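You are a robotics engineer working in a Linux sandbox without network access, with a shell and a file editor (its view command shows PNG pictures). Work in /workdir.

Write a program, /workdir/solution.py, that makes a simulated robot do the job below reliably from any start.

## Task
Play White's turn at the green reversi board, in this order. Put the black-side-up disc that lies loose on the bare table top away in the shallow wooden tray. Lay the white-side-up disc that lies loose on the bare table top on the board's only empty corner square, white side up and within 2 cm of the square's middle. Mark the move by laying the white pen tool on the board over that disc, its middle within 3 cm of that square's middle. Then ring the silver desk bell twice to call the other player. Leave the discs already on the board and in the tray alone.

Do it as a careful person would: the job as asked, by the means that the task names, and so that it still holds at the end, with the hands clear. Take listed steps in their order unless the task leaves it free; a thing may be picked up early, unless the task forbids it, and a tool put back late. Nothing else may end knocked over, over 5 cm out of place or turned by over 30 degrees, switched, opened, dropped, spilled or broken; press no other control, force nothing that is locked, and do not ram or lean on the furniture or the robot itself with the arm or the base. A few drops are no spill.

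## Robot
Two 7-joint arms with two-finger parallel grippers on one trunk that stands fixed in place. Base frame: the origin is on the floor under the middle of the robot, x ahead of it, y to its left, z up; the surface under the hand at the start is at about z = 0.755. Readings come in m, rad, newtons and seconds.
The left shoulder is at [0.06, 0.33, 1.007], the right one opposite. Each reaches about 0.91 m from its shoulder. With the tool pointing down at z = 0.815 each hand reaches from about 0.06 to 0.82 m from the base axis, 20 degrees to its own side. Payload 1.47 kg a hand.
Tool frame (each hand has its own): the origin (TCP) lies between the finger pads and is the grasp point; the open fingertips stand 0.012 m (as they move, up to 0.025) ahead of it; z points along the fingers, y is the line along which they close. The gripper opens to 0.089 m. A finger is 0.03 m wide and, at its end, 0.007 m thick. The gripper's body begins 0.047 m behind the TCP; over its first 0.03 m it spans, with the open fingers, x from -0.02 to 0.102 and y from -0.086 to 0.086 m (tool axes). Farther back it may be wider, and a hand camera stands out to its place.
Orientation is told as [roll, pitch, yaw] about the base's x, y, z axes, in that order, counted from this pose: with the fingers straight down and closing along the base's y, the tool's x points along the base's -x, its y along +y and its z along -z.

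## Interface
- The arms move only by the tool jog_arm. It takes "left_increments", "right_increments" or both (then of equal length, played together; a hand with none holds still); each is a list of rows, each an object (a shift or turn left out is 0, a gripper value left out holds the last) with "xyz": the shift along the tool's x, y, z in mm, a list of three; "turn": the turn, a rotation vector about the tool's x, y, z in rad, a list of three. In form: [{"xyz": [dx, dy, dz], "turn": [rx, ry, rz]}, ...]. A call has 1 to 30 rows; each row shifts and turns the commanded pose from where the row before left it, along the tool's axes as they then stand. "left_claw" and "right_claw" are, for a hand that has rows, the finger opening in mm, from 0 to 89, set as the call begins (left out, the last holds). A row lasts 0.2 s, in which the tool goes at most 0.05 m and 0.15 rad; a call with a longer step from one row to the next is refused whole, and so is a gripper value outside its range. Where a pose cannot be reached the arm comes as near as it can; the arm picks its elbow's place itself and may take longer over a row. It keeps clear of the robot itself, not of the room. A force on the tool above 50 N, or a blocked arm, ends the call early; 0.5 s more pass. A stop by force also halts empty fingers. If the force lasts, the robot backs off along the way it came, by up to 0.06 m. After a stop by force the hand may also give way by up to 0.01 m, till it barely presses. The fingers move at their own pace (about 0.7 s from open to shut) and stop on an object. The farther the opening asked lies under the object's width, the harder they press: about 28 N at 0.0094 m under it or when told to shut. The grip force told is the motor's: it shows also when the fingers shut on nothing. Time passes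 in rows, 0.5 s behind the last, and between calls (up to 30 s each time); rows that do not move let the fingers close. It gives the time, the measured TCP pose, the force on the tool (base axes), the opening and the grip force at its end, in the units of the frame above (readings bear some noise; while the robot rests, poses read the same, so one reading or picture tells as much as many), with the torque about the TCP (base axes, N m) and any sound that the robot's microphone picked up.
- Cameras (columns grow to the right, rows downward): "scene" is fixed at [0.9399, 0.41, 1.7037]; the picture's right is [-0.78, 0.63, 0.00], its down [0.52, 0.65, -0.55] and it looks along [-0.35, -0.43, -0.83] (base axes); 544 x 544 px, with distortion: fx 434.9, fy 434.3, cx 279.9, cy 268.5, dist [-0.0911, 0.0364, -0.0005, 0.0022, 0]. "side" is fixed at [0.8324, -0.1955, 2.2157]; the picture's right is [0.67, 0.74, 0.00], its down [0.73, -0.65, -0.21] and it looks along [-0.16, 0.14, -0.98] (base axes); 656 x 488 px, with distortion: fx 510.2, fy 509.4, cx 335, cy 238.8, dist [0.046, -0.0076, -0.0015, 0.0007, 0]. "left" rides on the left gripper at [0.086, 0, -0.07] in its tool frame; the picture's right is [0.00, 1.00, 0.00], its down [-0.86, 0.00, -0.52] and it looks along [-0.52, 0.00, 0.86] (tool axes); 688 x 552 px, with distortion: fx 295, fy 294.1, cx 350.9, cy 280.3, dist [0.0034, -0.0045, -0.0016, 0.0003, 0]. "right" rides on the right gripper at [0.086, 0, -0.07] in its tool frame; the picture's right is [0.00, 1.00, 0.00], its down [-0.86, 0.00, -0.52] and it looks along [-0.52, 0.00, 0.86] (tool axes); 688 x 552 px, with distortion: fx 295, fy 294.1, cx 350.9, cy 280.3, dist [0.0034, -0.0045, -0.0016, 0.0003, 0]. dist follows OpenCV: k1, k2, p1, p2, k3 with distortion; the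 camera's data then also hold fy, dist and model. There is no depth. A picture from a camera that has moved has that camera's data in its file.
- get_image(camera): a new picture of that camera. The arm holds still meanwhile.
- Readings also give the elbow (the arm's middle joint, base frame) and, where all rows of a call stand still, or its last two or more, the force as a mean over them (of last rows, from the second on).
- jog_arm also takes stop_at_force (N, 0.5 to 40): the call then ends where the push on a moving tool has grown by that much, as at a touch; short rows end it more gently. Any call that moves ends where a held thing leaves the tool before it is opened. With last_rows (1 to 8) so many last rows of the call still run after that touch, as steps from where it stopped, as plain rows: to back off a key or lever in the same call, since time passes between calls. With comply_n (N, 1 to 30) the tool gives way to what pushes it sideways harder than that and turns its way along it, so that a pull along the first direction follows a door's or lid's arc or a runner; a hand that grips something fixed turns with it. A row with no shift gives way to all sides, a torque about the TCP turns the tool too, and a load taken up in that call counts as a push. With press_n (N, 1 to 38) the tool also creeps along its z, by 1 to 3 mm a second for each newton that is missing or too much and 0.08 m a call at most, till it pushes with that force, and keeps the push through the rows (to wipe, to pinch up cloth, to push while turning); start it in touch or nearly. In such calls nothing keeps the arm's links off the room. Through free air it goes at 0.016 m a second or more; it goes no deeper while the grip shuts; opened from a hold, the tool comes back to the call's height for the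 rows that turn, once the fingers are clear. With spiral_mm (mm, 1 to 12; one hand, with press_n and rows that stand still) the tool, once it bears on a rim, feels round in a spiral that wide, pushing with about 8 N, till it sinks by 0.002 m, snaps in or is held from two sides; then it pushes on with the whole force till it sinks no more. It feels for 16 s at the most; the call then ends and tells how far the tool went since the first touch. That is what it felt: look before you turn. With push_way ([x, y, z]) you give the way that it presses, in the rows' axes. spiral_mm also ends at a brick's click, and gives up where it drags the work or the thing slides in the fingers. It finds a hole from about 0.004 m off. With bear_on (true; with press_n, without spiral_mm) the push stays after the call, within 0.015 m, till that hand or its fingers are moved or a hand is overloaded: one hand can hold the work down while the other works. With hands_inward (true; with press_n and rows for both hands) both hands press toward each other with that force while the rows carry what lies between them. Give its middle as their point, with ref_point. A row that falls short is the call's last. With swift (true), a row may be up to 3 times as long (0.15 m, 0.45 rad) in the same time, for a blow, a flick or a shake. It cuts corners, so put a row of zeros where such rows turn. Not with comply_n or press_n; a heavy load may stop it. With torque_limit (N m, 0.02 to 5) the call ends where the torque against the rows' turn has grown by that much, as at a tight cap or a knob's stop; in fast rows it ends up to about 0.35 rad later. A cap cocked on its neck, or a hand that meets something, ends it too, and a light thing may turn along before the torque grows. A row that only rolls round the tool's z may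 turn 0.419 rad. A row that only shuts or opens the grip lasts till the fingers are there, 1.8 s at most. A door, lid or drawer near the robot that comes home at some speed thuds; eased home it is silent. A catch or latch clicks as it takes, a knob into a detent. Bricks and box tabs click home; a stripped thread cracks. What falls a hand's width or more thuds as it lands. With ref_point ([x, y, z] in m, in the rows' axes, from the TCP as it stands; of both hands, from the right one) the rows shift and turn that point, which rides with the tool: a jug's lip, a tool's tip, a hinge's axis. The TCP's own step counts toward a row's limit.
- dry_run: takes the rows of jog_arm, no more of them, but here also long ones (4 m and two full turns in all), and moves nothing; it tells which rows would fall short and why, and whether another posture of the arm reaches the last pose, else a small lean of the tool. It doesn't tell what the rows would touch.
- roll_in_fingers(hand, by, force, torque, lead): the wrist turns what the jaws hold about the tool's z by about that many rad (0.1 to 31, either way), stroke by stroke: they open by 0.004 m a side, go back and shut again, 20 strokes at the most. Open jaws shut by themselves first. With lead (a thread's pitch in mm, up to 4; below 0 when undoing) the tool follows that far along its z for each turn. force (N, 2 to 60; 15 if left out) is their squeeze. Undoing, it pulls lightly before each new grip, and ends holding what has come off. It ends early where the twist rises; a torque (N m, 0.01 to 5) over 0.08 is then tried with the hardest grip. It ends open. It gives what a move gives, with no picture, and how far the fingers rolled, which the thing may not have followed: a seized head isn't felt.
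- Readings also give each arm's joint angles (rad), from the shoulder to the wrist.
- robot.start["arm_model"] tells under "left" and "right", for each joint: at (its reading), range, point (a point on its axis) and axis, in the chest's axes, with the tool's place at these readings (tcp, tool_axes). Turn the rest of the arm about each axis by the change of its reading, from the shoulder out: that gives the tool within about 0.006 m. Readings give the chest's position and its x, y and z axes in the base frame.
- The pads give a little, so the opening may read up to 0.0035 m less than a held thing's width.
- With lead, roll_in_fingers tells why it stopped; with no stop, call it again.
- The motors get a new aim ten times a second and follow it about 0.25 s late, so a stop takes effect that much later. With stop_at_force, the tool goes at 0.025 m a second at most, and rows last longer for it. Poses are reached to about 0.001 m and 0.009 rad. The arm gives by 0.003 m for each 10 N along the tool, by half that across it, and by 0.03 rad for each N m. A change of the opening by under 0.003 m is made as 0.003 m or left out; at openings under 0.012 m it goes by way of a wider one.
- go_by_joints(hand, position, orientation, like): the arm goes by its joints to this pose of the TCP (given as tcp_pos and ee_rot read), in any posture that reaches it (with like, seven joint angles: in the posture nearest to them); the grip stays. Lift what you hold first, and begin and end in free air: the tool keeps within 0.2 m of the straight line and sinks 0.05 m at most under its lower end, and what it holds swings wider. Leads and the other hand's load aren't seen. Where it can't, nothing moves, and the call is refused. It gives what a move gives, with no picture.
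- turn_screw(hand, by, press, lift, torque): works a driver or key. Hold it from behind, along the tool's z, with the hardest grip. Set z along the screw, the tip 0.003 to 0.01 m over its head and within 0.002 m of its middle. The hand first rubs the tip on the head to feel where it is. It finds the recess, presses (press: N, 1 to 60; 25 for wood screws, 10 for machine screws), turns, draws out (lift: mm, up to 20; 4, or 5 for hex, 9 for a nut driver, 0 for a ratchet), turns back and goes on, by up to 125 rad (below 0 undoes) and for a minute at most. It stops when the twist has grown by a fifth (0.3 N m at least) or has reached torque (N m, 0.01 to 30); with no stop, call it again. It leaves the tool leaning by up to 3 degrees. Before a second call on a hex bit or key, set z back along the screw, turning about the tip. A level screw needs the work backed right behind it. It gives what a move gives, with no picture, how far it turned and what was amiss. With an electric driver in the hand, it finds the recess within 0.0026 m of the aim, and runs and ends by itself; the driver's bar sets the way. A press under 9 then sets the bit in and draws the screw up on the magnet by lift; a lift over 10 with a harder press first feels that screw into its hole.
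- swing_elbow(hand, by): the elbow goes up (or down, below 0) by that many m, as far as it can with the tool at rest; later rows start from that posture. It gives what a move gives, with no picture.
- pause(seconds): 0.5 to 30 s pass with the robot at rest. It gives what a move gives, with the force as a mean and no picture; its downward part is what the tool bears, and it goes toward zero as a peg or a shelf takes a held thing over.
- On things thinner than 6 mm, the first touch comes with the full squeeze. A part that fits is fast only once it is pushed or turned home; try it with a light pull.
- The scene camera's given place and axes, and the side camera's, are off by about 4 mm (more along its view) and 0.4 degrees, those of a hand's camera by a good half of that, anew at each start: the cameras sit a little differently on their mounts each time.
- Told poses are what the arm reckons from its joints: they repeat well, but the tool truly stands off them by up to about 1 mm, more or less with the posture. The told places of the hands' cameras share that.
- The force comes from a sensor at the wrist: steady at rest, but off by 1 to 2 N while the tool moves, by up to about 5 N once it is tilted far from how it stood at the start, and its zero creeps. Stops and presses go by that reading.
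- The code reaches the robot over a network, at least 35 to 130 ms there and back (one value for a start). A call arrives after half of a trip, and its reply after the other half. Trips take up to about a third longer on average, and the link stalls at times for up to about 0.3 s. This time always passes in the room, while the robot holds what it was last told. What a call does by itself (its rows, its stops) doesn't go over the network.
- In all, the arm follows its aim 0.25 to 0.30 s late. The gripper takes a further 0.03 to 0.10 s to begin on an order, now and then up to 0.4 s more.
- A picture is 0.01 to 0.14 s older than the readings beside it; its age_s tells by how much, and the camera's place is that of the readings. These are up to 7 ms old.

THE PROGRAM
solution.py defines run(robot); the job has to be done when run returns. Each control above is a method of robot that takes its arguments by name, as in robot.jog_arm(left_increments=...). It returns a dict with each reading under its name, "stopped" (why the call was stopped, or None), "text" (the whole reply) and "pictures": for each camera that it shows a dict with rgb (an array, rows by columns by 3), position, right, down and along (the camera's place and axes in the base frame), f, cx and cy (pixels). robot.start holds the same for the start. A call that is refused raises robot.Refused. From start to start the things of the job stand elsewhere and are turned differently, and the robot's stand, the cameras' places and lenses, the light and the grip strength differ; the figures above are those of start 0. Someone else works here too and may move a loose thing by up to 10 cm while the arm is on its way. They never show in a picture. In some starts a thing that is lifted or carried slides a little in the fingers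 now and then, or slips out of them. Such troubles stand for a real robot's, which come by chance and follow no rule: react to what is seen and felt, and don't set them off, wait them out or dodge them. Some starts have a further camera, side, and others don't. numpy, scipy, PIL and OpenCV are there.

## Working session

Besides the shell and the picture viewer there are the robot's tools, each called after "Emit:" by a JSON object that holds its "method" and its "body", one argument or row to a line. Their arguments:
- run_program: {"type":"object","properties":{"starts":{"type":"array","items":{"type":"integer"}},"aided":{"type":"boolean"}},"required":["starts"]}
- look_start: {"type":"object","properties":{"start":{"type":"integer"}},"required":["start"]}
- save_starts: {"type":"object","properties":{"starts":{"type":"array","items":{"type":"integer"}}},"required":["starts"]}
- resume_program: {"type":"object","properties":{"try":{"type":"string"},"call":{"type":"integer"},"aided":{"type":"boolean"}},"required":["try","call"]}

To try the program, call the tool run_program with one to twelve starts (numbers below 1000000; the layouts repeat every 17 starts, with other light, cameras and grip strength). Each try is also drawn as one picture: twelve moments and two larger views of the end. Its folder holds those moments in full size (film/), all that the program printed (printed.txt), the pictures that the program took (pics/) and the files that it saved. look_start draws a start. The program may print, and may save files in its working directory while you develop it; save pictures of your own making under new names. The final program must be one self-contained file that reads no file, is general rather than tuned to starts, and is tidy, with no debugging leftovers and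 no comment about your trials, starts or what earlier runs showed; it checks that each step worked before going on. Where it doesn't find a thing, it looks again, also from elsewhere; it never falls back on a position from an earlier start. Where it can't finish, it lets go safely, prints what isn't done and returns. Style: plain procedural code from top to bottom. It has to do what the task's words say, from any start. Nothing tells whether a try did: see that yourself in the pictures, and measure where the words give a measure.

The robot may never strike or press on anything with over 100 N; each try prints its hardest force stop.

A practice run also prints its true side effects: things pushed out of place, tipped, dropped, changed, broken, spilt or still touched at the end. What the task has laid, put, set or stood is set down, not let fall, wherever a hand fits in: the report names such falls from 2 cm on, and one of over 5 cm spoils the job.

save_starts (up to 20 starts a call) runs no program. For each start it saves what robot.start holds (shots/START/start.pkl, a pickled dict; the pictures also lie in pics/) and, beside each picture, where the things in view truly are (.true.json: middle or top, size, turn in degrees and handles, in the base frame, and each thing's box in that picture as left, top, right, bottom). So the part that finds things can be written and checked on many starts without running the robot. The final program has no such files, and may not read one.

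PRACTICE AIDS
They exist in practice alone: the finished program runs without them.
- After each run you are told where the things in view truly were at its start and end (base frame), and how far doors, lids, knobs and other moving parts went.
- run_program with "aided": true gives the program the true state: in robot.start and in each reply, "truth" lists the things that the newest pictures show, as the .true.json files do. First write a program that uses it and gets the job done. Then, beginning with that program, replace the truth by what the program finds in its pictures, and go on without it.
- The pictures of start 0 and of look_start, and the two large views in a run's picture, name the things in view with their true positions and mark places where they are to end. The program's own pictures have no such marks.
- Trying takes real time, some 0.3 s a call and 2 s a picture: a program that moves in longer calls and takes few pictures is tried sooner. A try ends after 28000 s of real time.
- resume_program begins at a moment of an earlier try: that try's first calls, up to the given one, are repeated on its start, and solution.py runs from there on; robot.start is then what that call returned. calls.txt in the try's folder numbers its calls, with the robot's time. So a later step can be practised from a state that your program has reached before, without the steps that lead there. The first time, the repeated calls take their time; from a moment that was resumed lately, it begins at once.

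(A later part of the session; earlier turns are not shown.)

Emit:
{"method": "run_program", "body": {
  "starts": [100,101,102,103,104,105,106,107,108,109,110,111],
  "aided": true
}}

```text
start 100: the program ran to its end; ended at 153 s after 122 calls; force stops 0; side effects: none; picture: runs/012_start100/film.png
truly, at the start (base frame, m): reversi disc middle [0.313, 0.09, 0.728], turned -119.0 degrees; disc tray top [0.545, 0.15, 0.729], turned -90.0 degrees; reversi disc middle [0.41, 0.001, 0.728], turned 116.0 degrees; board square a eight top [0.603, -0.103, 0.778], turned -90.0 degrees; pen tool middle [0.294, -0.071, 0.73], turned -90.0 degrees; reversi board middle [0.75, -0.25, 0.769], turned -90.0 degrees; bell plunger middle [0.74, 0.12, 0.783], slid to -0.0 (shut 0.0, open 0.005); reversi disc middle [0.601, -0.228, 0.781], turned -171.0 degrees; reversi disc middle [0.602, -0.189, 0.781], turned 78.0 degrees; reversi disc middle [0.604, -0.271, 0.781], turned -60.0 degrees; reversi disc middle [0.601, -0.313, 0.781], turned -23.0 degrees; reversi disc middle [0.644, -0.23, 0.781], turned 41.0 degrees; reversi disc middle [0.643, -0.187, 0.781], turned -70.0 degrees; reversi disc middle [0.645, -0.269, 0.781], turned 115.0 degrees; reversi disc middle [0.645, -0.143, 0.781], turned 179.0 degrees; reversi disc middle [0.603, -0.354, 0.781], turned 51.0 degrees
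truly, at the end (base frame, m): reversi disc middle [0.567, 0.152, 0.733], turned -119.0 degrees; disc tray top [0.545, 0.15, 0.729], turned -90.0 degrees; reversi disc middle [0.609, -0.103, 0.781], turned 116.0 degrees; board square a eight top [0.603, -0.103, 0.778], turned -90.0 degrees; pen tool middle [0.606, -0.096, 0.79], turned -90.0 degrees; reversi board middle [0.75, -0.25, 0.769], turned -90.0 degrees; bell plunger middle [0.741, 0.12, 0.783], slid to -0.0 (shut 0.0, open 0.005); reversi disc middle [0.601, -0.313, 0.781], turned -23.0 degrees; reversi disc middle [0.603, -0.354, 0.781], turned 51.0 degrees; reversi disc middle [0.605, -0.399, 0.781], turned 88.0 degrees; reversi disc middle [0.604, -0.271, 0.781], turned -60.0 degrees; reversi disc middle [0.601, -0.228, 0.781], turned -171.0 degrees; reversi disc middle [0.645, -0.357, 0.781], turned 14.0 degrees; reversi disc middle [0.602, -0.189, 0.781], turned 78.0 degrees; reversi disc middle [0.647, -0.311, 0.781], turned -134.0 degrees; reversi disc middle [0.646, -0.4, 0.781], turned -77.0 degrees
truly, parts that move: bell plunger slides from 0 (shut) to 5 (open) mm: -0 at the start, -0 to 5 on the way, -0 at the end; zero key slides from 0 (shut) to 2 (open) mm: -0 at the start, -0 to -0 on the way, -0 at the end; count key slides from 0 (shut) to 3 (open) mm: -0 at the start, -0 to -0 on the way, -0 at the end
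White's turn is played.

start 101: the program ran to its end; ended at 150 s after 131 calls; force stops 0; side effects: none; picture: runs/012_start101/film.png
truly, at the start (base frame, m): reversi disc middle [0.358, 0.152, 0.728], turned -86.0 degrees; disc tray top [0.545, 0.2, 0.729], turned -90.0 degrees; reversi disc middle [0.387, 0.042, 0.728], turned 84.0 degrees; board square a eight top [0.603, -0.053, 0.778], turned -90.0 degrees; pen tool middle [0.34, 0.0, 0.73], turned -90.0 degrees; reversi board middle [0.75, -0.2, 0.769], turned -90.0 degrees; bell plunger middle [0.74, 0.17, 0.783], slid to -0.0 (shut 0.0, open 0.005); reversi disc middle [0.602, -0.139, 0.781], turned 78.0 degrees; reversi disc middle [0.601, -0.178, 0.781], turned -171.0 degrees; reversi disc middle [0.645, -0.093, 0.781], turned 179.0 degrees; reversi disc middle [0.643, -0.137, 0.781], turned -70.0 degrees; reversi disc middle [0.604, -0.221, 0.781], turned -60.0 degrees; reversi disc middle [0.644, -0.18, 0.781], turned 41.0 degrees; reversi disc middle [0.601, -0.263, 0.781], turned -23.0 degrees; reversi disc middle [0.645, -0.219, 0.781], turned 115.0 degrees; reversi disc middle [0.687, -0.136, 0.781], turned 142.0 degrees
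truly, at the end (base frame, m): reversi disc middle [0.569, 0.199, 0.733], turned -86.0 degrees; disc tray top [0.545, 0.2, 0.729], turned -90.0 degrees; reversi disc middle [0.611, -0.052, 0.781], turned 82.0 degrees; board square a eight top [0.603, -0.053, 0.778], turned -90.0 degrees; pen tool middle [0.609, -0.046, 0.79], turned -90.0 degrees; reversi board middle [0.75, -0.2, 0.769], turned -90.0 degrees; bell plunger middle [0.741, 0.17, 0.783], slid to -0.0 (shut 0.0, open 0.005); reversi disc middle [0.605, -0.349, 0.781], turned 88.0 degrees; reversi disc middle [0.603, -0.304, 0.781], turned 51.0 degrees; reversi disc middle [0.601, -0.263, 0.781], turned -23.0 degrees; reversi disc middle [0.563, 0.25, 0.733], turned -90.0 degrees; reversi disc middle [0.529, 0.2, 0.733], turned -40.0 degrees; reversi disc middle [0.604, -0.221, 0.781], turned -60.0 degrees; hand gel cap middle [0.508, -0.58, 0.805], turned -70.0 degrees; disc tray middle [0.545, 0.2, 0.733], turned -90.0 degrees; reversi disc middle [0.646, -0.35, 0.781], turned -77.0 degrees
truly, parts that move: bell plunger slides from 0 (shut) to 5 (open) mm: -0 at the start, -0 to 4.8 on the way, -0 at the end; count key slides from 0 (shut) to 3 (open) mm: -0 at the start, -0 to -0 on the way, -0 at the end; zero key slides from 0 (shut) to 2 (open) mm: -0 at the start, -0 to -0 on the way, -0 at the end
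White's turn is played.

start 102: the program ran to its end; ended at 149 s after 131 calls; force stops 0; side effects: none; picture: runs/012_start102/film.png
truly, at the start (base frame, m): reversi disc middle [0.369, 0.165, 0.728], turned 121.0 degrees; disc tray top [0.545, 0.2, 0.729], turned -90.0 degrees; reversi disc middle [0.416, 0.051, 0.728], turned 37.0 degrees; board square a eight top [0.603, -0.053, 0.778], turned -90.0 degrees; pen tool middle [0.353, -0.011, 0.73], turned -90.0 degrees; reversi board middle [0.75, -0.2, 0.769], turned -90.0 degrees; bell plunger middle [0.74, 0.17, 0.783], slid to -0.0 (shut 0.0, open 0.005); reversi disc middle [0.563, 0.25, 0.733], turned -90.0 degrees; reversi disc middle [0.529, 0.2, 0.733], turned -40.0 degrees; disc tray middle [0.545, 0.2, 0.733], turned -90.0 degrees; reversi disc middle [0.562, 0.15, 0.733], turned 10.0 degrees; desk bell middle [0.74, 0.17, 0.749], turned -90.0 degrees; reversi disc middle [0.602, -0.139, 0.781], turned 78.0 degrees; count key middle [0.848, 0.293, 0.746], slid to -0.0 (shut 0.0, open 0.003); reversi disc middle [0.601, -0.178, 0.781], turned -171.0 degrees; zero key middle [0.85, 0.263, 0.746], slid to -0.0 (shut 0.0, open 0.002)
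truly, at the end (base frame, m): reversi disc middle [0.568, 0.2, 0.733], turned 80.0 degrees; disc tray top [0.545, 0.2, 0.729], turned -90.0 degrees; reversi disc middle [0.606, -0.053, 0.781], turned 38.0 degrees; board square a eight top [0.603, -0.053, 0.778], turned -90.0 degrees; pen tool middle [0.605, -0.048, 0.79], turned -90.0 degrees; reversi board middle [0.75, -0.2, 0.769], turned -90.0 degrees; bell plunger middle [0.74, 0.17, 0.783], slid to -0.0 (shut 0.0, open 0.005); reversi disc middle [0.605, -0.349, 0.781], turned 88.0 degrees; reversi disc middle [0.603, -0.304, 0.781], turned 51.0 degrees; reversi disc middle [0.601, -0.263, 0.781], turned -23.0 degrees; reversi disc middle [0.563, 0.25, 0.733], turned -90.0 degrees; reversi disc middle [0.529, 0.2, 0.733], turned -40.0 degrees; reversi disc middle [0.604, -0.221, 0.781], turned -60.0 degrees; hand gel cap middle [0.508, -0.58, 0.805], turned -70.0 degrees; disc tray middle [0.545, 0.2, 0.733], turned -90.0 degrees; reversi disc middle [0.646, -0.35, 0.781], turned -77.0 degrees
truly, parts that move: bell plunger slides from 0 (shut) to 5 (open) mm: -0 at the start, -0 to 4.7 on the way, -0 at the end; count key slides from 0 (shut) to 3 (open) mm: -0 at the start, -0 to -0 on the way, -0 at the end; zero key slides from 0 (shut) to 2 (open) mm: -0 at the start, -0 to -0 on the way, -0 at the end
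White's turn is played.

start 103: the program ran to its end; ended at 184 s after 160 calls; force stops 1, the hardest at 54 N; side effects: none; picture: runs/012_start103/film.png
truly, at the start (base frame, m): reversi disc middle [0.371, 0.164, 0.728], turned 162.0 degrees; disc tray top [0.545, 0.2, 0.729], turned -90.0 degrees; reversi disc middle [0.395, 0.056, 0.728], turned 80.0 degrees; board square a eight top [0.603, -0.053, 0.778], turned -90.0 degrees; pen tool middle [0.333, -0.013, 0.73], turned -90.0 degrees; reversi board middle [0.75, -0.2, 0.769], turned -90.0 degrees; bell plunger middle [0.74, 0.17, 0.783], slid to -0.0 (shut 0.0, open 0.005); reversi disc middle [0.602, -0.139, 0.781], turned 78.0 degrees; reversi disc middle [0.601, -0.178, 0.781], turned -171.0 degrees; reversi disc middle [0.604, -0.221, 0.781], turned -60.0 degrees; reversi disc middle [0.643, -0.137, 0.781], turned -70.0 degrees; reversi disc middle [0.645, -0.093, 0.781], turned 179.0 degrees; reversi disc middle [0.644, -0.18, 0.781], turned 41.0 degrees; reversi disc middle [0.601, -0.263, 0.781], turned -23.0 degrees; reversi disc middle [0.645, -0.219, 0.781], turned 115.0 degrees; reversi disc middle [0.563, 0.25, 0.733], turned -90.0 degrees
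truly, at the end (base frame, m): reversi disc middle [0.567, 0.2, 0.733], turned 159.0 degrees; disc tray top [0.545, 0.2, 0.729], turned -90.0 degrees; reversi disc middle [0.61, -0.053, 0.781], turned 80.0 degrees; board square a eight top [0.603, -0.053, 0.778], turned -90.0 degrees; pen tool middle [0.607, -0.047, 0.79], turned -90.0 degrees; reversi board middle [0.75, -0.2, 0.769], turned -90.0 degrees; bell plunger middle [0.74, 0.17, 0.783], slid to -0.0 (shut 0.0, open 0.005); reversi disc middle [0.605, -0.349, 0.781], turned 88.0 degrees; reversi disc middle [0.603, -0.304, 0.781], turned 51.0 degrees; reversi disc middle [0.601, -0.263, 0.781], turned -23.0 degrees; reversi disc middle [0.563, 0.25, 0.733], turned -90.0 degrees; reversi disc middle [0.529, 0.2, 0.733], turned -40.0 degrees; reversi disc middle [0.604, -0.221, 0.781], turned -60.0 degrees; hand gel cap middle [0.508, -0.58, 0.805], turned -70.0 degrees; disc tray middle [0.545, 0.2, 0.733], turned -90.0 degrees; reversi disc middle [0.646, -0.35, 0.781], turned -77.0 degrees
truly, parts that move: bell plunger slides from 0 (shut) to 5 (open) mm: -0 at the start, -0 to 5 on the way, -0 at the end; zero key slides from 0 (shut) to 2 (open) mm: -0 at the start, -0 to -0 on the way, -0 at the end; count key slides from 0 (shut) to 3 (open) mm: -0 at the start, -0 to -0 on the way, -0 at the end
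White's turn is played.

start 104: the program ran to its end; ended at 162 s after 143 calls; force stops 1, the hardest at 59 N; side effects: none; picture: runs/012_start104/film.png
truly, at the start (base frame, m): reversi disc middle [0.349, 0.104, 0.728], turned -145.0 degrees; disc tray top [0.545, 0.2, 0.729], turned -90.0 degrees; reversi disc middle [0.39, 0.05, 0.728], turned -90.0 degrees; board square a eight top [0.603, -0.053, 0.778], turned -90.0 degrees; pen tool middle [0.315, -0.026, 0.73], turned -90.0 degrees; reversi board middle [0.75, -0.2, 0.769], turned -90.0 degrees; bell plunger middle [0.74, 0.17, 0.783], slid to -0.0 (shut 0.0, open 0.005); reversi disc middle [0.601, -0.178, 0.781], turned -171.0 degrees; reversi disc middle [0.602, -0.139, 0.781], turned 78.0 degrees; reversi disc middle [0.604, -0.221, 0.781], turned -60.0 degrees; reversi disc middle [0.601, -0.263, 0.781], turned -23.0 degrees; reversi disc middle [0.644, -0.18, 0.781], turned 41.0 degrees; reversi disc middle [0.643, -0.137, 0.781], turned -70.0 degrees; reversi disc middle [0.645, -0.219, 0.781], turned 115.0 degrees; reversi disc middle [0.645, -0.093, 0.781], turned 179.0 degrees; reversi disc middle [0.603, -0.304, 0.781], turned 51.0 degrees
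truly, at the end (base frame, m): reversi disc middle [0.567, 0.201, 0.733], turned -145.0 degrees; disc tray top [0.545, 0.2, 0.729], turned -90.0 degrees; reversi disc middle [0.606, -0.054, 0.781], turned -90.0 degrees; board square a eight top [0.602, -0.053, 0.778], turned -90.0 degrees; pen tool middle [0.603, -0.047, 0.79], turned -90.0 degrees; reversi board middle [0.75, -0.2, 0.769], turned -90.0 degrees; bell plunger middle [0.74, 0.17, 0.783], slid to -0.0 (shut 0.0, open 0.005); reversi disc middle [0.605, -0.349, 0.781], turned 88.0 degrees; reversi disc middle [0.603, -0.304, 0.781], turned 51.0 degrees; reversi disc middle [0.601, -0.263, 0.781], turned -23.0 degrees; reversi disc middle [0.604, -0.221, 0.781], turned -60.0 degrees; reversi disc middle [0.563, 0.25, 0.733], turned -90.0 degrees; reversi disc middle [0.529, 0.2, 0.733], turned -40.0 degrees; hand gel cap middle [0.508, -0.58, 0.805], turned -70.0 degrees; reversi disc middle [0.646, -0.35, 0.781], turned -77.0 degrees; disc tray middle [0.545, 0.2, 0.733], turned -90.0 degrees
truly, parts that move: bell plunger slides from 0 (shut) to 5 (open) mm: -0 at the start, -0 to 4.7 on the way, -0 at the end; zero key slides from 0 (shut) to 2 (open) mm: -0 at the start, -0 to -0 on the way, -0 at the end; count key slides from 0 (shut) to 3 (open) mm: -0 at the start, -0 to -0 on the way, -0 at the end
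White's turn is played.

start 105: the program ran to its end; ended at 144 s after 131 calls; force stops 0; side effects: none; picture: runs/012_start105/film.png
truly, at the start (base frame, m): reversi disc middle [0.312, 0.094, 0.728], turned 158.0 degrees; disc tray top [0.545, 0.15, 0.729], turned -90.0 degrees; reversi disc middle [0.39, 0.0, 0.728], turned -90.0 degrees; board square a eight top [0.603, -0.103, 0.778], turned -90.0 degrees; pen tool middle [0.294, -0.071, 0.73], turned -90.0 degrees; reversi board middle [0.75, -0.25, 0.769], turned -90.0 degrees; bell plunger middle [0.74, 0.12, 0.783], slid to -0.0 (shut 0.0, open 0.005); reversi disc middle [0.563, 0.2, 0.733], turned -90.0 degrees; disc tray middle [0.545, 0.15, 0.733], turned -90.0 degrees; reversi disc middle [0.529, 0.15, 0.733], turned -40.0 degrees; reversi disc middle [0.562, 0.1, 0.733], turned 10.0 degrees; reversi disc middle [0.602, -0.189, 0.781], turned 78.0 degrees; desk bell middle [0.74, 0.12, 0.749], turned -90.0 degrees; reversi disc middle [0.601, -0.228, 0.781], turned -171.0 degrees; reversi disc middle [0.604, -0.271, 0.781], turned -60.0 degrees; reversi disc middle [0.643, -0.187, 0.781], turned -70.0 degrees
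truly, at the end (base frame, m): reversi disc middle [0.569, 0.154, 0.733], turned 157.0 degrees; disc tray top [0.545, 0.15, 0.729], turned -90.0 degrees; reversi disc middle [0.611, -0.105, 0.781], turned -87.0 degrees; board square a eight top [0.603, -0.103, 0.778], turned -90.0 degrees; pen tool middle [0.608, -0.098, 0.79], turned -90.0 degrees; reversi board middle [0.75, -0.25, 0.769], turned -90.0 degrees; bell plunger middle [0.74, 0.12, 0.783], slid to -0.0 (shut 0.0, open 0.005); reversi disc middle [0.601, -0.313, 0.781], turned -23.0 degrees; reversi disc middle [0.603, -0.354, 0.781], turned 51.0 degrees; reversi disc middle [0.605, -0.399, 0.781], turned 88.0 degrees; reversi disc middle [0.604, -0.271, 0.781], turned -60.0 degrees; reversi disc middle [0.601, -0.228, 0.781], turned -171.0 degrees; reversi disc middle [0.645, -0.357, 0.781], turned 14.0 degrees; reversi disc middle [0.647, -0.311, 0.781], turned -134.0 degrees; reversi disc middle [0.602, -0.189, 0.781], turned 78.0 degrees; reversi disc middle [0.563, 0.2, 0.733], turned -90.0 degrees
truly, parts that move: bell plunger slides from 0 (shut) to 5 (open) mm: -0 at the start, -0 to 5 on the way, -0 at the end; zero key slides from 0 (shut) to 2 (open) mm: -0 at the start, -0 to -0 on the way, -0 at the end; count key slides from 0 (shut) to 3 (open) mm: -0 at the start, -0 to -0 on the way, -0 at the end
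White's turn is played.

start 106: the program ran to its end; ended at 138 s after 122 calls; force stops 0; side effects: none; picture: runs/012_start106/film.png
truly, at the start (base frame, m): reversi disc middle [0.371, 0.109, 0.728], turned -50.0 degrees; disc tray top [0.595, 0.15, 0.729], turned -90.0 degrees; reversi disc middle [0.464, 0.026, 0.728], turned 43.0 degrees; board square a eight top [0.653, -0.103, 0.778], turned -90.0 degrees; pen tool middle [0.344, -0.071, 0.73], turned -90.0 degrees; reversi board middle [0.8, -0.25, 0.769], turned -90.0 degrees; bell plunger middle [0.79, 0.12, 0.783], slid to -0.0 (shut 0.0, open 0.005); reversi disc middle [0.613, 0.2, 0.733], turned -90.0 degrees; reversi disc middle [0.579, 0.15, 0.733], turned -40.0 degrees; disc tray middle [0.595, 0.15, 0.733], turned -90.0 degrees; reversi disc middle [0.652, -0.189, 0.781], turned 78.0 degrees; reversi disc middle [0.651, -0.228, 0.781], turned -171.0 degrees; reversi disc middle [0.612, 0.1, 0.733], turned 10.0 degrees; reversi disc middle [0.654, -0.271, 0.781], turned -60.0 degrees; reversi disc middle [0.695, -0.143, 0.781], turned 179.0 degrees; reversi disc middle [0.693, -0.187, 0.781], turned -70.0 degrees
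truly, at the end (base frame, m): reversi disc middle [0.617, 0.151, 0.733], turned -51.0 degrees; disc tray top [0.595, 0.15, 0.729], turned -90.0 degrees; reversi disc middle [0.66, -0.102, 0.781], turned 40.0 degrees; board square a eight top [0.653, -0.103, 0.778], turned -90.0 degrees; pen tool middle [0.658, -0.097, 0.79], turned -90.0 degrees; reversi board middle [0.8, -0.25, 0.769], turned -90.0 degrees; bell plunger middle [0.791, 0.12, 0.783], slid to -0.0 (shut 0.0, open 0.005); reversi disc middle [0.651, -0.313, 0.781], turned -23.0 degrees; reversi disc middle [0.653, -0.354, 0.781], turned 51.0 degrees; reversi disc middle [0.655, -0.399, 0.781], turned 88.0 degrees; reversi disc middle [0.654, -0.271, 0.781], turned -60.0 degrees; reversi disc middle [0.651, -0.228, 0.781], turned -171.0 degrees; reversi disc middle [0.613, 0.2, 0.733], turned -90.0 degrees; reversi disc middle [0.652, -0.189, 0.781], turned 78.0 degrees; reversi disc middle [0.579, 0.15, 0.733], turned -40.0 degrees; reversi disc middle [0.695, -0.357, 0.781], turned 14.0 degrees
truly, parts that move: bell plunger slides from 0 (shut) to 5 (open) mm: -0 at the start, -0 to 4.9 on the way, -0 at the end; zero key slides from 0 (shut) to 2 (open) mm: -0 at the start, -0 to -0 on the way, -0 at the end; count key slides from 0 (shut) to 3 (open) mm: -0 at the start, -0 to -0 on the way, -0 at the end
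White's turn is played.

start 107: the program ran to its end; ended at 126 s after 113 calls; force stops 0; side effects: none; picture: runs/012_start107/film.png
truly, at the start (base frame, m): reversi disc middle [0.448, 0.172, 0.728], turned -108.0 degrees; disc tray top [0.595, 0.2, 0.729], turned -90.0 degrees; reversi disc middle [0.443, 0.027, 0.728], turned -19.0 degrees; board square a eight top [0.653, -0.053, 0.778], turned -90.0 degrees; pen tool middle [0.372, -0.011, 0.73], turned -90.0 degrees; reversi board middle [0.8, -0.2, 0.769], turned -90.0 degrees; bell plunger middle [0.79, 0.17, 0.783], slid to -0.0 (shut 0.0, open 0.005); reversi disc middle [0.652, -0.139, 0.781], turned 78.0 degrees; reversi disc middle [0.651, -0.178, 0.781], turned -171.0 degrees; reversi disc middle [0.695, -0.093, 0.781], turned 179.0 degrees; reversi disc middle [0.613, 0.25, 0.733], turned -90.0 degrees; reversi disc middle [0.579, 0.2, 0.733], turned -40.0 degrees; reversi disc middle [0.693, -0.137, 0.781], turned -70.0 degrees; reversi disc middle [0.654, -0.221, 0.781], turned -60.0 degrees; disc tray middle [0.595, 0.2, 0.733], turned -90.0 degrees; reversi disc middle [0.694, -0.18, 0.781], turned 41.0 degrees
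truly, at the end (base frame, m): reversi disc middle [0.618, 0.201, 0.733], turned -109.0 degrees; disc tray top [0.595, 0.2, 0.729], turned -90.0 degrees; reversi disc middle [0.662, -0.053, 0.781], turned -20.0 degrees; board square a eight top [0.653, -0.053, 0.778], turned -90.0 degrees; pen tool middle [0.659, -0.046, 0.79], turned -90.0 degrees; reversi board middle [0.8, -0.2, 0.769], turned -90.0 degrees; bell plunger middle [0.79, 0.17, 0.783], slid to -0.0 (shut 0.0, open 0.005); reversi disc middle [0.655, -0.349, 0.781], turned 88.0 degrees; reversi disc middle [0.653, -0.304, 0.781], turned 51.0 degrees; reversi disc middle [0.651, -0.263, 0.781], turned -23.0 degrees; reversi disc middle [0.579, 0.2, 0.733], turned -40.0 degrees; hand gel cap middle [0.558, -0.58, 0.805], turned -70.0 degrees; reversi disc middle [0.613, 0.25, 0.733], turned -90.0 degrees; disc tray middle [0.595, 0.2, 0.733], turned -90.0 degrees; reversi disc middle [0.654, -0.221, 0.781], turned -60.0 degrees; hand gel bottle middle [0.558, -0.58, 0.764], turned -70.0 degrees
truly, parts that move: bell plunger slides from 0 (shut) to 5 (open) mm: -0 at the start, -0 to -0 on the way, -0 at the end; zero key slides from 0 (shut) to 2 (open) mm: -0 at the start, -0 to -0 on the way, -0 at the end; count key slides from 0 (shut) to 3 (open) mm: -0 at the start, -0 to -0 on the way, -0 at the end
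Stopped: the white disc is no longer seen on its square. Not done: lay the pen tool over the white disc; ring the bell twice.

start 108: the program ran to its end; ended at 169 s after 147 calls; force stops 0; side effects: none; picture: runs/012_start108/film.png
truly, at the start (base frame, m): reversi disc middle [0.377, 0.124, 0.728], turned 132.0 degrees; disc tray top [0.595, 0.15, 0.729], turned -90.0 degrees; reversi disc middle [0.44, 0.0, 0.728], turned -90.0 degrees; board square a eight top [0.653, -0.103, 0.778], turned -90.0 degrees; pen tool middle [0.323, -0.063, 0.73], turned -90.0 degrees; reversi board middle [0.8, -0.25, 0.769], turned -90.0 degrees; bell plunger middle [0.79, 0.12, 0.783], slid to -0.0 (shut 0.0, open 0.005); reversi disc middle [0.613, 0.2, 0.733], turned -90.0 degrees; reversi disc middle [0.579, 0.15, 0.733], turned -40.0 degrees; disc tray middle [0.595, 0.15, 0.733], turned -90.0 degrees; reversi disc middle [0.652, -0.189, 0.781], turned 78.0 degrees; reversi disc middle [0.651, -0.228, 0.781], turned -171.0 degrees; reversi disc middle [0.654, -0.271, 0.781], turned -60.0 degrees; reversi disc middle [0.612, 0.1, 0.733], turned 10.0 degrees; reversi disc middle [0.651, -0.313, 0.781], turned -23.0 degrees; reversi disc middle [0.693, -0.187, 0.781], turned -70.0 degrees
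truly, at the end (base frame, m): reversi disc middle [0.617, 0.155, 0.733], turned 128.0 degrees; disc tray top [0.595, 0.15, 0.729], turned -90.0 degrees; reversi disc middle [0.662, -0.104, 0.781], turned -90.0 degrees; board square a eight top [0.653, -0.103, 0.778], turned -90.0 degrees; pen tool middle [0.66, -0.097, 0.79], turned -90.0 degrees; reversi board middle [0.8, -0.25, 0.769], turned -90.0 degrees; bell plunger middle [0.793, 0.12, 0.783], slid to -0.0 (shut 0.0, open 0.005); reversi disc middle [0.651, -0.313, 0.781], turned -23.0 degrees; reversi disc middle [0.653, -0.354, 0.781], turned 51.0 degrees; reversi disc middle [0.655, -0.399, 0.781], turned 88.0 degrees; reversi disc middle [0.654, -0.271, 0.781], turned -60.0 degrees; reversi disc middle [0.651, -0.228, 0.781], turned -171.0 degrees; reversi disc middle [0.613, 0.2, 0.733], turned -90.0 degrees; reversi disc middle [0.652, -0.189, 0.781], turned 78.0 degrees; reversi disc middle [0.579, 0.15, 0.733], turned -40.0 degrees; reversi disc middle [0.695, -0.357, 0.781], turned 14.0 degrees
truly, parts that move: bell plunger slides from 0 (shut) to 5 (open) mm: -0 at the start, -0 to 4.9 on the way, -0 at the end; count key slides from 0 (shut) to 3 (open) mm: -0 at the start, -0 to -0 on the way, -0 at the end
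White's turn is played.

start 109: the program ran to its end; ended at 166 s after 150 calls; force stops 0; side effects: none; picture: runs/012_start109/film.png
truly, at the start (base frame, m): reversi disc middle [0.39, 0.11, 0.728], turned -90.0 degrees; disc tray top [0.545, 0.15, 0.729], turned -90.0 degrees; reversi disc middle [0.425, 0.032, 0.728], turned -82.0 degrees; board square a eight top [0.603, -0.103, 0.778], turned -90.0 degrees; pen tool middle [0.353, -0.051, 0.73], turned -90.0 degrees; reversi board middle [0.75, -0.25, 0.769], turned -90.0 degrees; bell plunger middle [0.74, 0.12, 0.783], slid to -0.0 (shut 0.0, open 0.005); reversi disc middle [0.602, -0.189, 0.781], turned 78.0 degrees; reversi disc middle [0.601, -0.228, 0.781], turned -171.0 degrees; reversi disc middle [0.529, 0.15, 0.733], turned -40.0 degrees; reversi disc middle [0.645, -0.143, 0.781], turned 179.0 degrees; reversi disc middle [0.643, -0.187, 0.781], turned -70.0 degrees; disc tray middle [0.545, 0.15, 0.733], turned -90.0 degrees; reversi disc middle [0.563, 0.2, 0.733], turned -90.0 degrees; reversi disc middle [0.604, -0.271, 0.781], turned -60.0 degrees; reversi disc middle [0.644, -0.23, 0.781], turned 41.0 degrees
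truly, at the end (base frame, m): reversi disc middle [0.566, 0.153, 0.733], turned -90.0 degrees; disc tray top [0.545, 0.15, 0.729], turned -90.0 degrees; reversi disc middle [0.611, -0.101, 0.781], turned -81.0 degrees; board square a eight top [0.603, -0.103, 0.778], turned -90.0 degrees; pen tool middle [0.607, -0.096, 0.79], turned -90.0 degrees; reversi board middle [0.75, -0.25, 0.769], turned -90.0 degrees; bell plunger middle [0.741, 0.12, 0.783], slid to -0.0 (shut 0.0, open 0.005); reversi disc middle [0.601, -0.313, 0.781], turned -23.0 degrees; reversi disc middle [0.603, -0.354, 0.781], turned 51.0 degrees; reversi disc middle [0.605, -0.399, 0.781], turned 88.0 degrees; reversi disc middle [0.604, -0.271, 0.781], turned -60.0 degrees; reversi disc middle [0.601, -0.228, 0.781], turned -171.0 degrees; reversi disc middle [0.645, -0.357, 0.781], turned 14.0 degrees; reversi disc middle [0.647, -0.311, 0.781], turned -134.0 degrees; reversi disc middle [0.602, -0.189, 0.781], turned 78.0 degrees; reversi disc middle [0.646, -0.4, 0.781], turned -77.0 degrees
truly, parts that move: bell plunger slides from 0 (shut) to 5 (open) mm: -0 at the start, -0 to 5 on the way, -0 at the end; zero key slides from 0 (shut) to 2 (open) mm: -0 at the start, -0 to -0 on the way, -0 at the end; count key slides from 0 (shut) to 3 (open) mm: -0 at the start, -0 to -0 on the way, -0 at the end
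White's turn is played.

start 110: the program ran to its end; ended at 136 s after 124 calls; force stops 0; side effects: none; picture: runs/012_start110/film.png
truly, at the start (base frame, m): reversi disc middle [0.353, 0.021, 0.728], turned -146.0 degrees; disc tray top [0.545, 0.1, 0.729], turned -90.0 degrees; reversi disc middle [0.415, -0.051, 0.728], turned -136.0 degrees; board square a eight top [0.603, -0.153, 0.778], turned -90.0 degrees; pen tool middle [0.338, -0.113, 0.73], turned -90.0 degrees; reversi board middle [0.75, -0.3, 0.769], turned -90.0 degrees; bell plunger middle [0.74, 0.07, 0.783], slid to -0.0 (shut 0.0, open 0.005); reversi disc middle [0.601, -0.278, 0.781], turned -171.0 degrees; reversi disc middle [0.602, -0.239, 0.781], turned 78.0 degrees; reversi disc middle [0.644, -0.28, 0.781], turned 41.0 degrees; reversi disc middle [0.643, -0.237, 0.781], turned -70.0 degrees; reversi disc middle [0.604, -0.321, 0.781], turned -60.0 degrees; reversi disc middle [0.645, -0.319, 0.781], turned 115.0 degrees; reversi disc middle [0.645, -0.193, 0.781], turned 179.0 degrees; reversi disc middle [0.687, -0.236, 0.781], turned 142.0 degrees; reversi disc middle [0.691, -0.278, 0.781], turned -144.0 degrees
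truly, at the end (base frame, m): reversi disc middle [0.569, 0.096, 0.733], turned -145.0 degrees; disc tray top [0.545, 0.1, 0.729], turned -90.0 degrees; reversi disc middle [0.609, -0.153, 0.781], turned -136.0 degrees; board square a eight top [0.603, -0.153, 0.778], turned -90.0 degrees; pen tool middle [0.607, -0.147, 0.79], turned -90.0 degrees; reversi board middle [0.75, -0.3, 0.769], turned -90.0 degrees; bell plunger middle [0.741, 0.07, 0.783], slid to -0.0 (shut 0.0, open 0.005); reversi disc middle [0.601, -0.363, 0.781], turned -23.0 degrees; reversi disc middle [0.604, -0.321, 0.781], turned -60.0 degrees; reversi disc middle [0.601, -0.278, 0.781], turned -171.0 degrees; reversi disc middle [0.603, -0.404, 0.781], turned 51.0 degrees; reversi disc middle [0.602, -0.239, 0.781], turned 78.0 degrees; reversi disc middle [0.605, -0.449, 0.781], turned 88.0 degrees; reversi disc middle [0.645, -0.319, 0.781], turned 115.0 degrees; reversi disc middle [0.647, -0.361, 0.781], turned -134.0 degrees; reversi disc middle [0.644, -0.28, 0.781], turned 41.0 degrees
truly, parts that move: bell plunger slides from 0 (shut) to 5 (open) mm: -0 at the start, -0 to 4.9 on the way, -0 at the end; zero key slides from 0 (shut) to 2 (open) mm: -0 at the start, -0 to -0 on the way, -0 at the end; count key slides from 0 (shut) to 3 (open) mm: -0 at the start, -0 to -0 on the way, -0 at the end
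White's turn is played.

start 111: the program ran to its end; ended at 142 s after 124 calls; force stops 0; side effects: none; picture: runs/012_start111/film.png
truly, at the start (base frame, m): reversi disc middle [0.328, 0.127, 0.728], turned 163.0 degrees; disc tray top [0.545, 0.15, 0.729], turned -90.0 degrees; reversi disc middle [0.406, 0.021, 0.728], turned 176.0 degrees; board square a eight top [0.603, -0.103, 0.778], turned -90.0 degrees; pen tool middle [0.257, -0.073, 0.73], turned -90.0 degrees; reversi board middle [0.75, -0.25, 0.769], turned -90.0 degrees; bell plunger middle [0.74, 0.12, 0.783], slid to -0.0 (shut 0.0, open 0.005); reversi disc middle [0.601, -0.228, 0.781], turned -171.0 degrees; reversi disc middle [0.602, -0.189, 0.781], turned 78.0 degrees; reversi disc middle [0.604, -0.271, 0.781], turned -60.0 degrees; reversi disc middle [0.643, -0.187, 0.781], turned -70.0 degrees; reversi disc middle [0.644, -0.23, 0.781], turned 41.0 degrees; reversi disc middle [0.601, -0.313, 0.781], turned -23.0 degrees; reversi disc middle [0.645, -0.143, 0.781], turned 179.0 degrees; reversi disc middle [0.645, -0.269, 0.781], turned 115.0 degrees; reversi disc middle [0.647, -0.311, 0.781], turned -134.0 degrees
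truly, at the end (base frame, m): reversi disc middle [0.569, 0.15, 0.733], turned 163.0 degrees; disc tray top [0.545, 0.15, 0.729], turned -90.0 degrees; reversi disc middle [0.607, -0.104, 0.781], turned 176.0 degrees; board square a eight top [0.603, -0.103, 0.778], turned -90.0 degrees; pen tool middle [0.605, -0.097, 0.79], turned -90.0 degrees; reversi board middle [0.75, -0.25, 0.769], turned -90.0 degrees; bell plunger middle [0.74, 0.12, 0.783], slid to -0.0 (shut 0.0, open 0.005); reversi disc middle [0.601, -0.313, 0.781], turned -23.0 degrees; reversi disc middle [0.603, -0.354, 0.781], turned 51.0 degrees; reversi disc middle [0.605, -0.399, 0.781], turned 88.0 degrees; reversi disc middle [0.604, -0.271, 0.781], turned -60.0 degrees; reversi disc middle [0.601, -0.228, 0.781], turned -171.0 degrees; reversi disc middle [0.645, -0.357, 0.781], turned 14.0 degrees; reversi disc middle [0.602, -0.189, 0.781], turned 78.0 degrees; reversi disc middle [0.647, -0.311, 0.781], turned -134.0 degrees; reversi disc middle [0.563, 0.2, 0.733], turned -90.0 degrees
truly, parts that move: bell plunger slides from 0 (shut) to 5 (open) mm: -0 at the start, -0 to 4.8 on the way, -0 at the end; zero key slides from 0 (shut) to 2 (open) mm: -0 at the start, -0 to -0 on the way, -0 at the end; count key slides from 0 (shut) to 3 (open) mm: -0 at the start, -0 to -0 on the way, -0 at the end
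White's turn is played.
```

```bash
cd /workdir; n=$(ls runs | tail -1 | cut -c1-3); echo $n; python dev/sm.py $n
```

```text
012
012_start100 152.9 black[22, 2] white[6, 0] pen[3, 7] q7 2.285 clicks 2 sup [0.7, 1, 0.65, 1, 0.81]
012_start101 150.1 black[24, -1] white[8, 1] pen[6, 7] q7 2.238 clicks 2 sup [0.7, 1, 0.75, 1, 0.81]
      23.0 MOVED bell [-0.135 -0.519 -0.002]; 27.1 MOVED bell [-0.076  0.549 -0.048]; 30.6 MOVED bell [ 0.076 -0.549  0.048]; 33.0 MOVED bell [-0.076  0.549 -0.048]; 59.2 MOVED bell [ 0.076 -0.549  0.048]; 62.6 MOVED bell [0.135 0.519 0.002]; 66.3 MOVED bell [-0.095 -0.263 -0.002]; 68.5 MOVED bell [-0.083  0.243 -0.048]; 70.3 still_there white; 70.3 pick_up white; 74.9 MOVED bell [-0.033  0.05   0.   ]; 74.9 is_on_corner white; 94.9 MOVED bell [ 0.116 -0.293  0.048]; 98.7 MOVED bell [-0.04  -0.256  0.   ]; 104.0 MOVED bell [-0.042  0.599 -0.048]; 108.6 MOVED bell [-0.001 -0.1    0.   ]; 124.3 MOVED bell [ 0.083 -0.243  0.048]; 131.0 MOVED bell [0.095 0.263 0.002]
012_start102 149.2 black[23, 0] white[3, 0] pen[2, 5] q7 2.194 clicks 2 sup [0.69, 1, 0.65, 1, 0.81]
      37.0 still_there black; 37.0 pick_up black; 41.9 observe tray; 41.9 is_in_tray black
012_start103 183.8 black[22, 0] white[7, 0] pen[4, 6] q7 2.311 clicks 2 sup [0.7, 1, 0.85, 1, 0.81]
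      55.9 observe black; 61.5 observe black; 65.0 the tool passed its limit at 54 N (the readin; 65.0 observe black; 69.1 observe black; 137.2  left the tool; the commanded pose is now the; 137.2 carry pen; 140.9 is_over_disc pen
012_start104 162.0 black[22, 1] white[3, -1] pen[0, 6] q7 2.227 clicks 2 sup [0.7, 1, 0.92, 1, 0.81]
      50.8 observe black; 55.1 observe black; 58.2 observe black; 63.3 the tool passed its limit at 59 N (the readin; 63.3 observe black
012_start105 143.9 black[24, 4] white[8, -1] pen[5, 5] q7 2.721 clicks 2 sup [0.72, 1, 0.81, 1, 0.79]
      67.5 still_there white; 67.5 pick_up white; 71.2 is_on_corner white
012_start106 137.9 black[22, 1] white[7, 1] pen[5, 6] q7 2.229 clicks 2 sup [1, 1, 0.62, 1, 0.81]
012_start107 126.0 black[23, 1] white[9, 0] pen[6, 7] q7 2.253 clicks 0 sup [1, 1, 0.71, 1, 0.75]
012_start108 168.5 black[22, 5] white[9, -1] pen[7, 6] q7 2.166 clicks 2 sup [1, 1, 0.94, 1, 0.81]
      48.2 left the tool; the commanded pose is now the ; 48.2 carry black; 52.3 observe tray; 52.3 is_in_tray black; 154.0 MOVED bell [0.002 0.    0.   ]
012_start109 166.1 black[21, 3] white[7, 2] pen[4, 7] q7 2.203 clicks 2 sup [0.72, 1, 0.85, 1, 0.79]
      4.0 MOVED bell [-0.139 -0.433 -0.002]; 7.3 MOVED bell [0.086 0.127 0.   ]; 10.8 MOVED bell [-0.086 -0.127  0.   ]; 16.7 MOVED bell [0.139 0.433 0.002]; 21.5 MOVED bell [-0.139 -0.433 -0.002]; 26.0 MOVED bell [-0.072  0.463 -0.048]; 29.9 MOVED bell [ 0.072 -0.463  0.048]; 33.3 MOVED bell [-0.072  0.463 -0.048]; 58.4 MOVED bell [ 0.033 -0.05   0.   ]; 59.6 MOVED bell [-0.033  0.05   0.   ]; 59.6 observe black; 62.0 MOVED bell [ 0.072 -0.463  0.048]; 65.1 MOVED bell [-0.039  0.413 -0.048]; 66.3 MOVED bell [-0.033  0.05   0.   ]; 66.3 observe black; 68.3 observe black; 73.2 MOVED bell [ 0.072 -0.463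  0.048]; 76.3 MOVED bell [0.139 0.433 0.002]; 80.2 MOVED bell [-0.095 -0.263 -0.002]; 82.4 MOVED 
012_start110 136.4 black[24, -4] white[6, 0] pen[4, 6] q7 2.21 clicks 2 sup [0.86, 1, 0.75, 1, 0.81]
012_start111 141.7 black[24, 0] white[5, -1] pen[2, 6] q7 2.171 clicks 2 sup [0.7, 1, 0.75, 1, 0.81]
```

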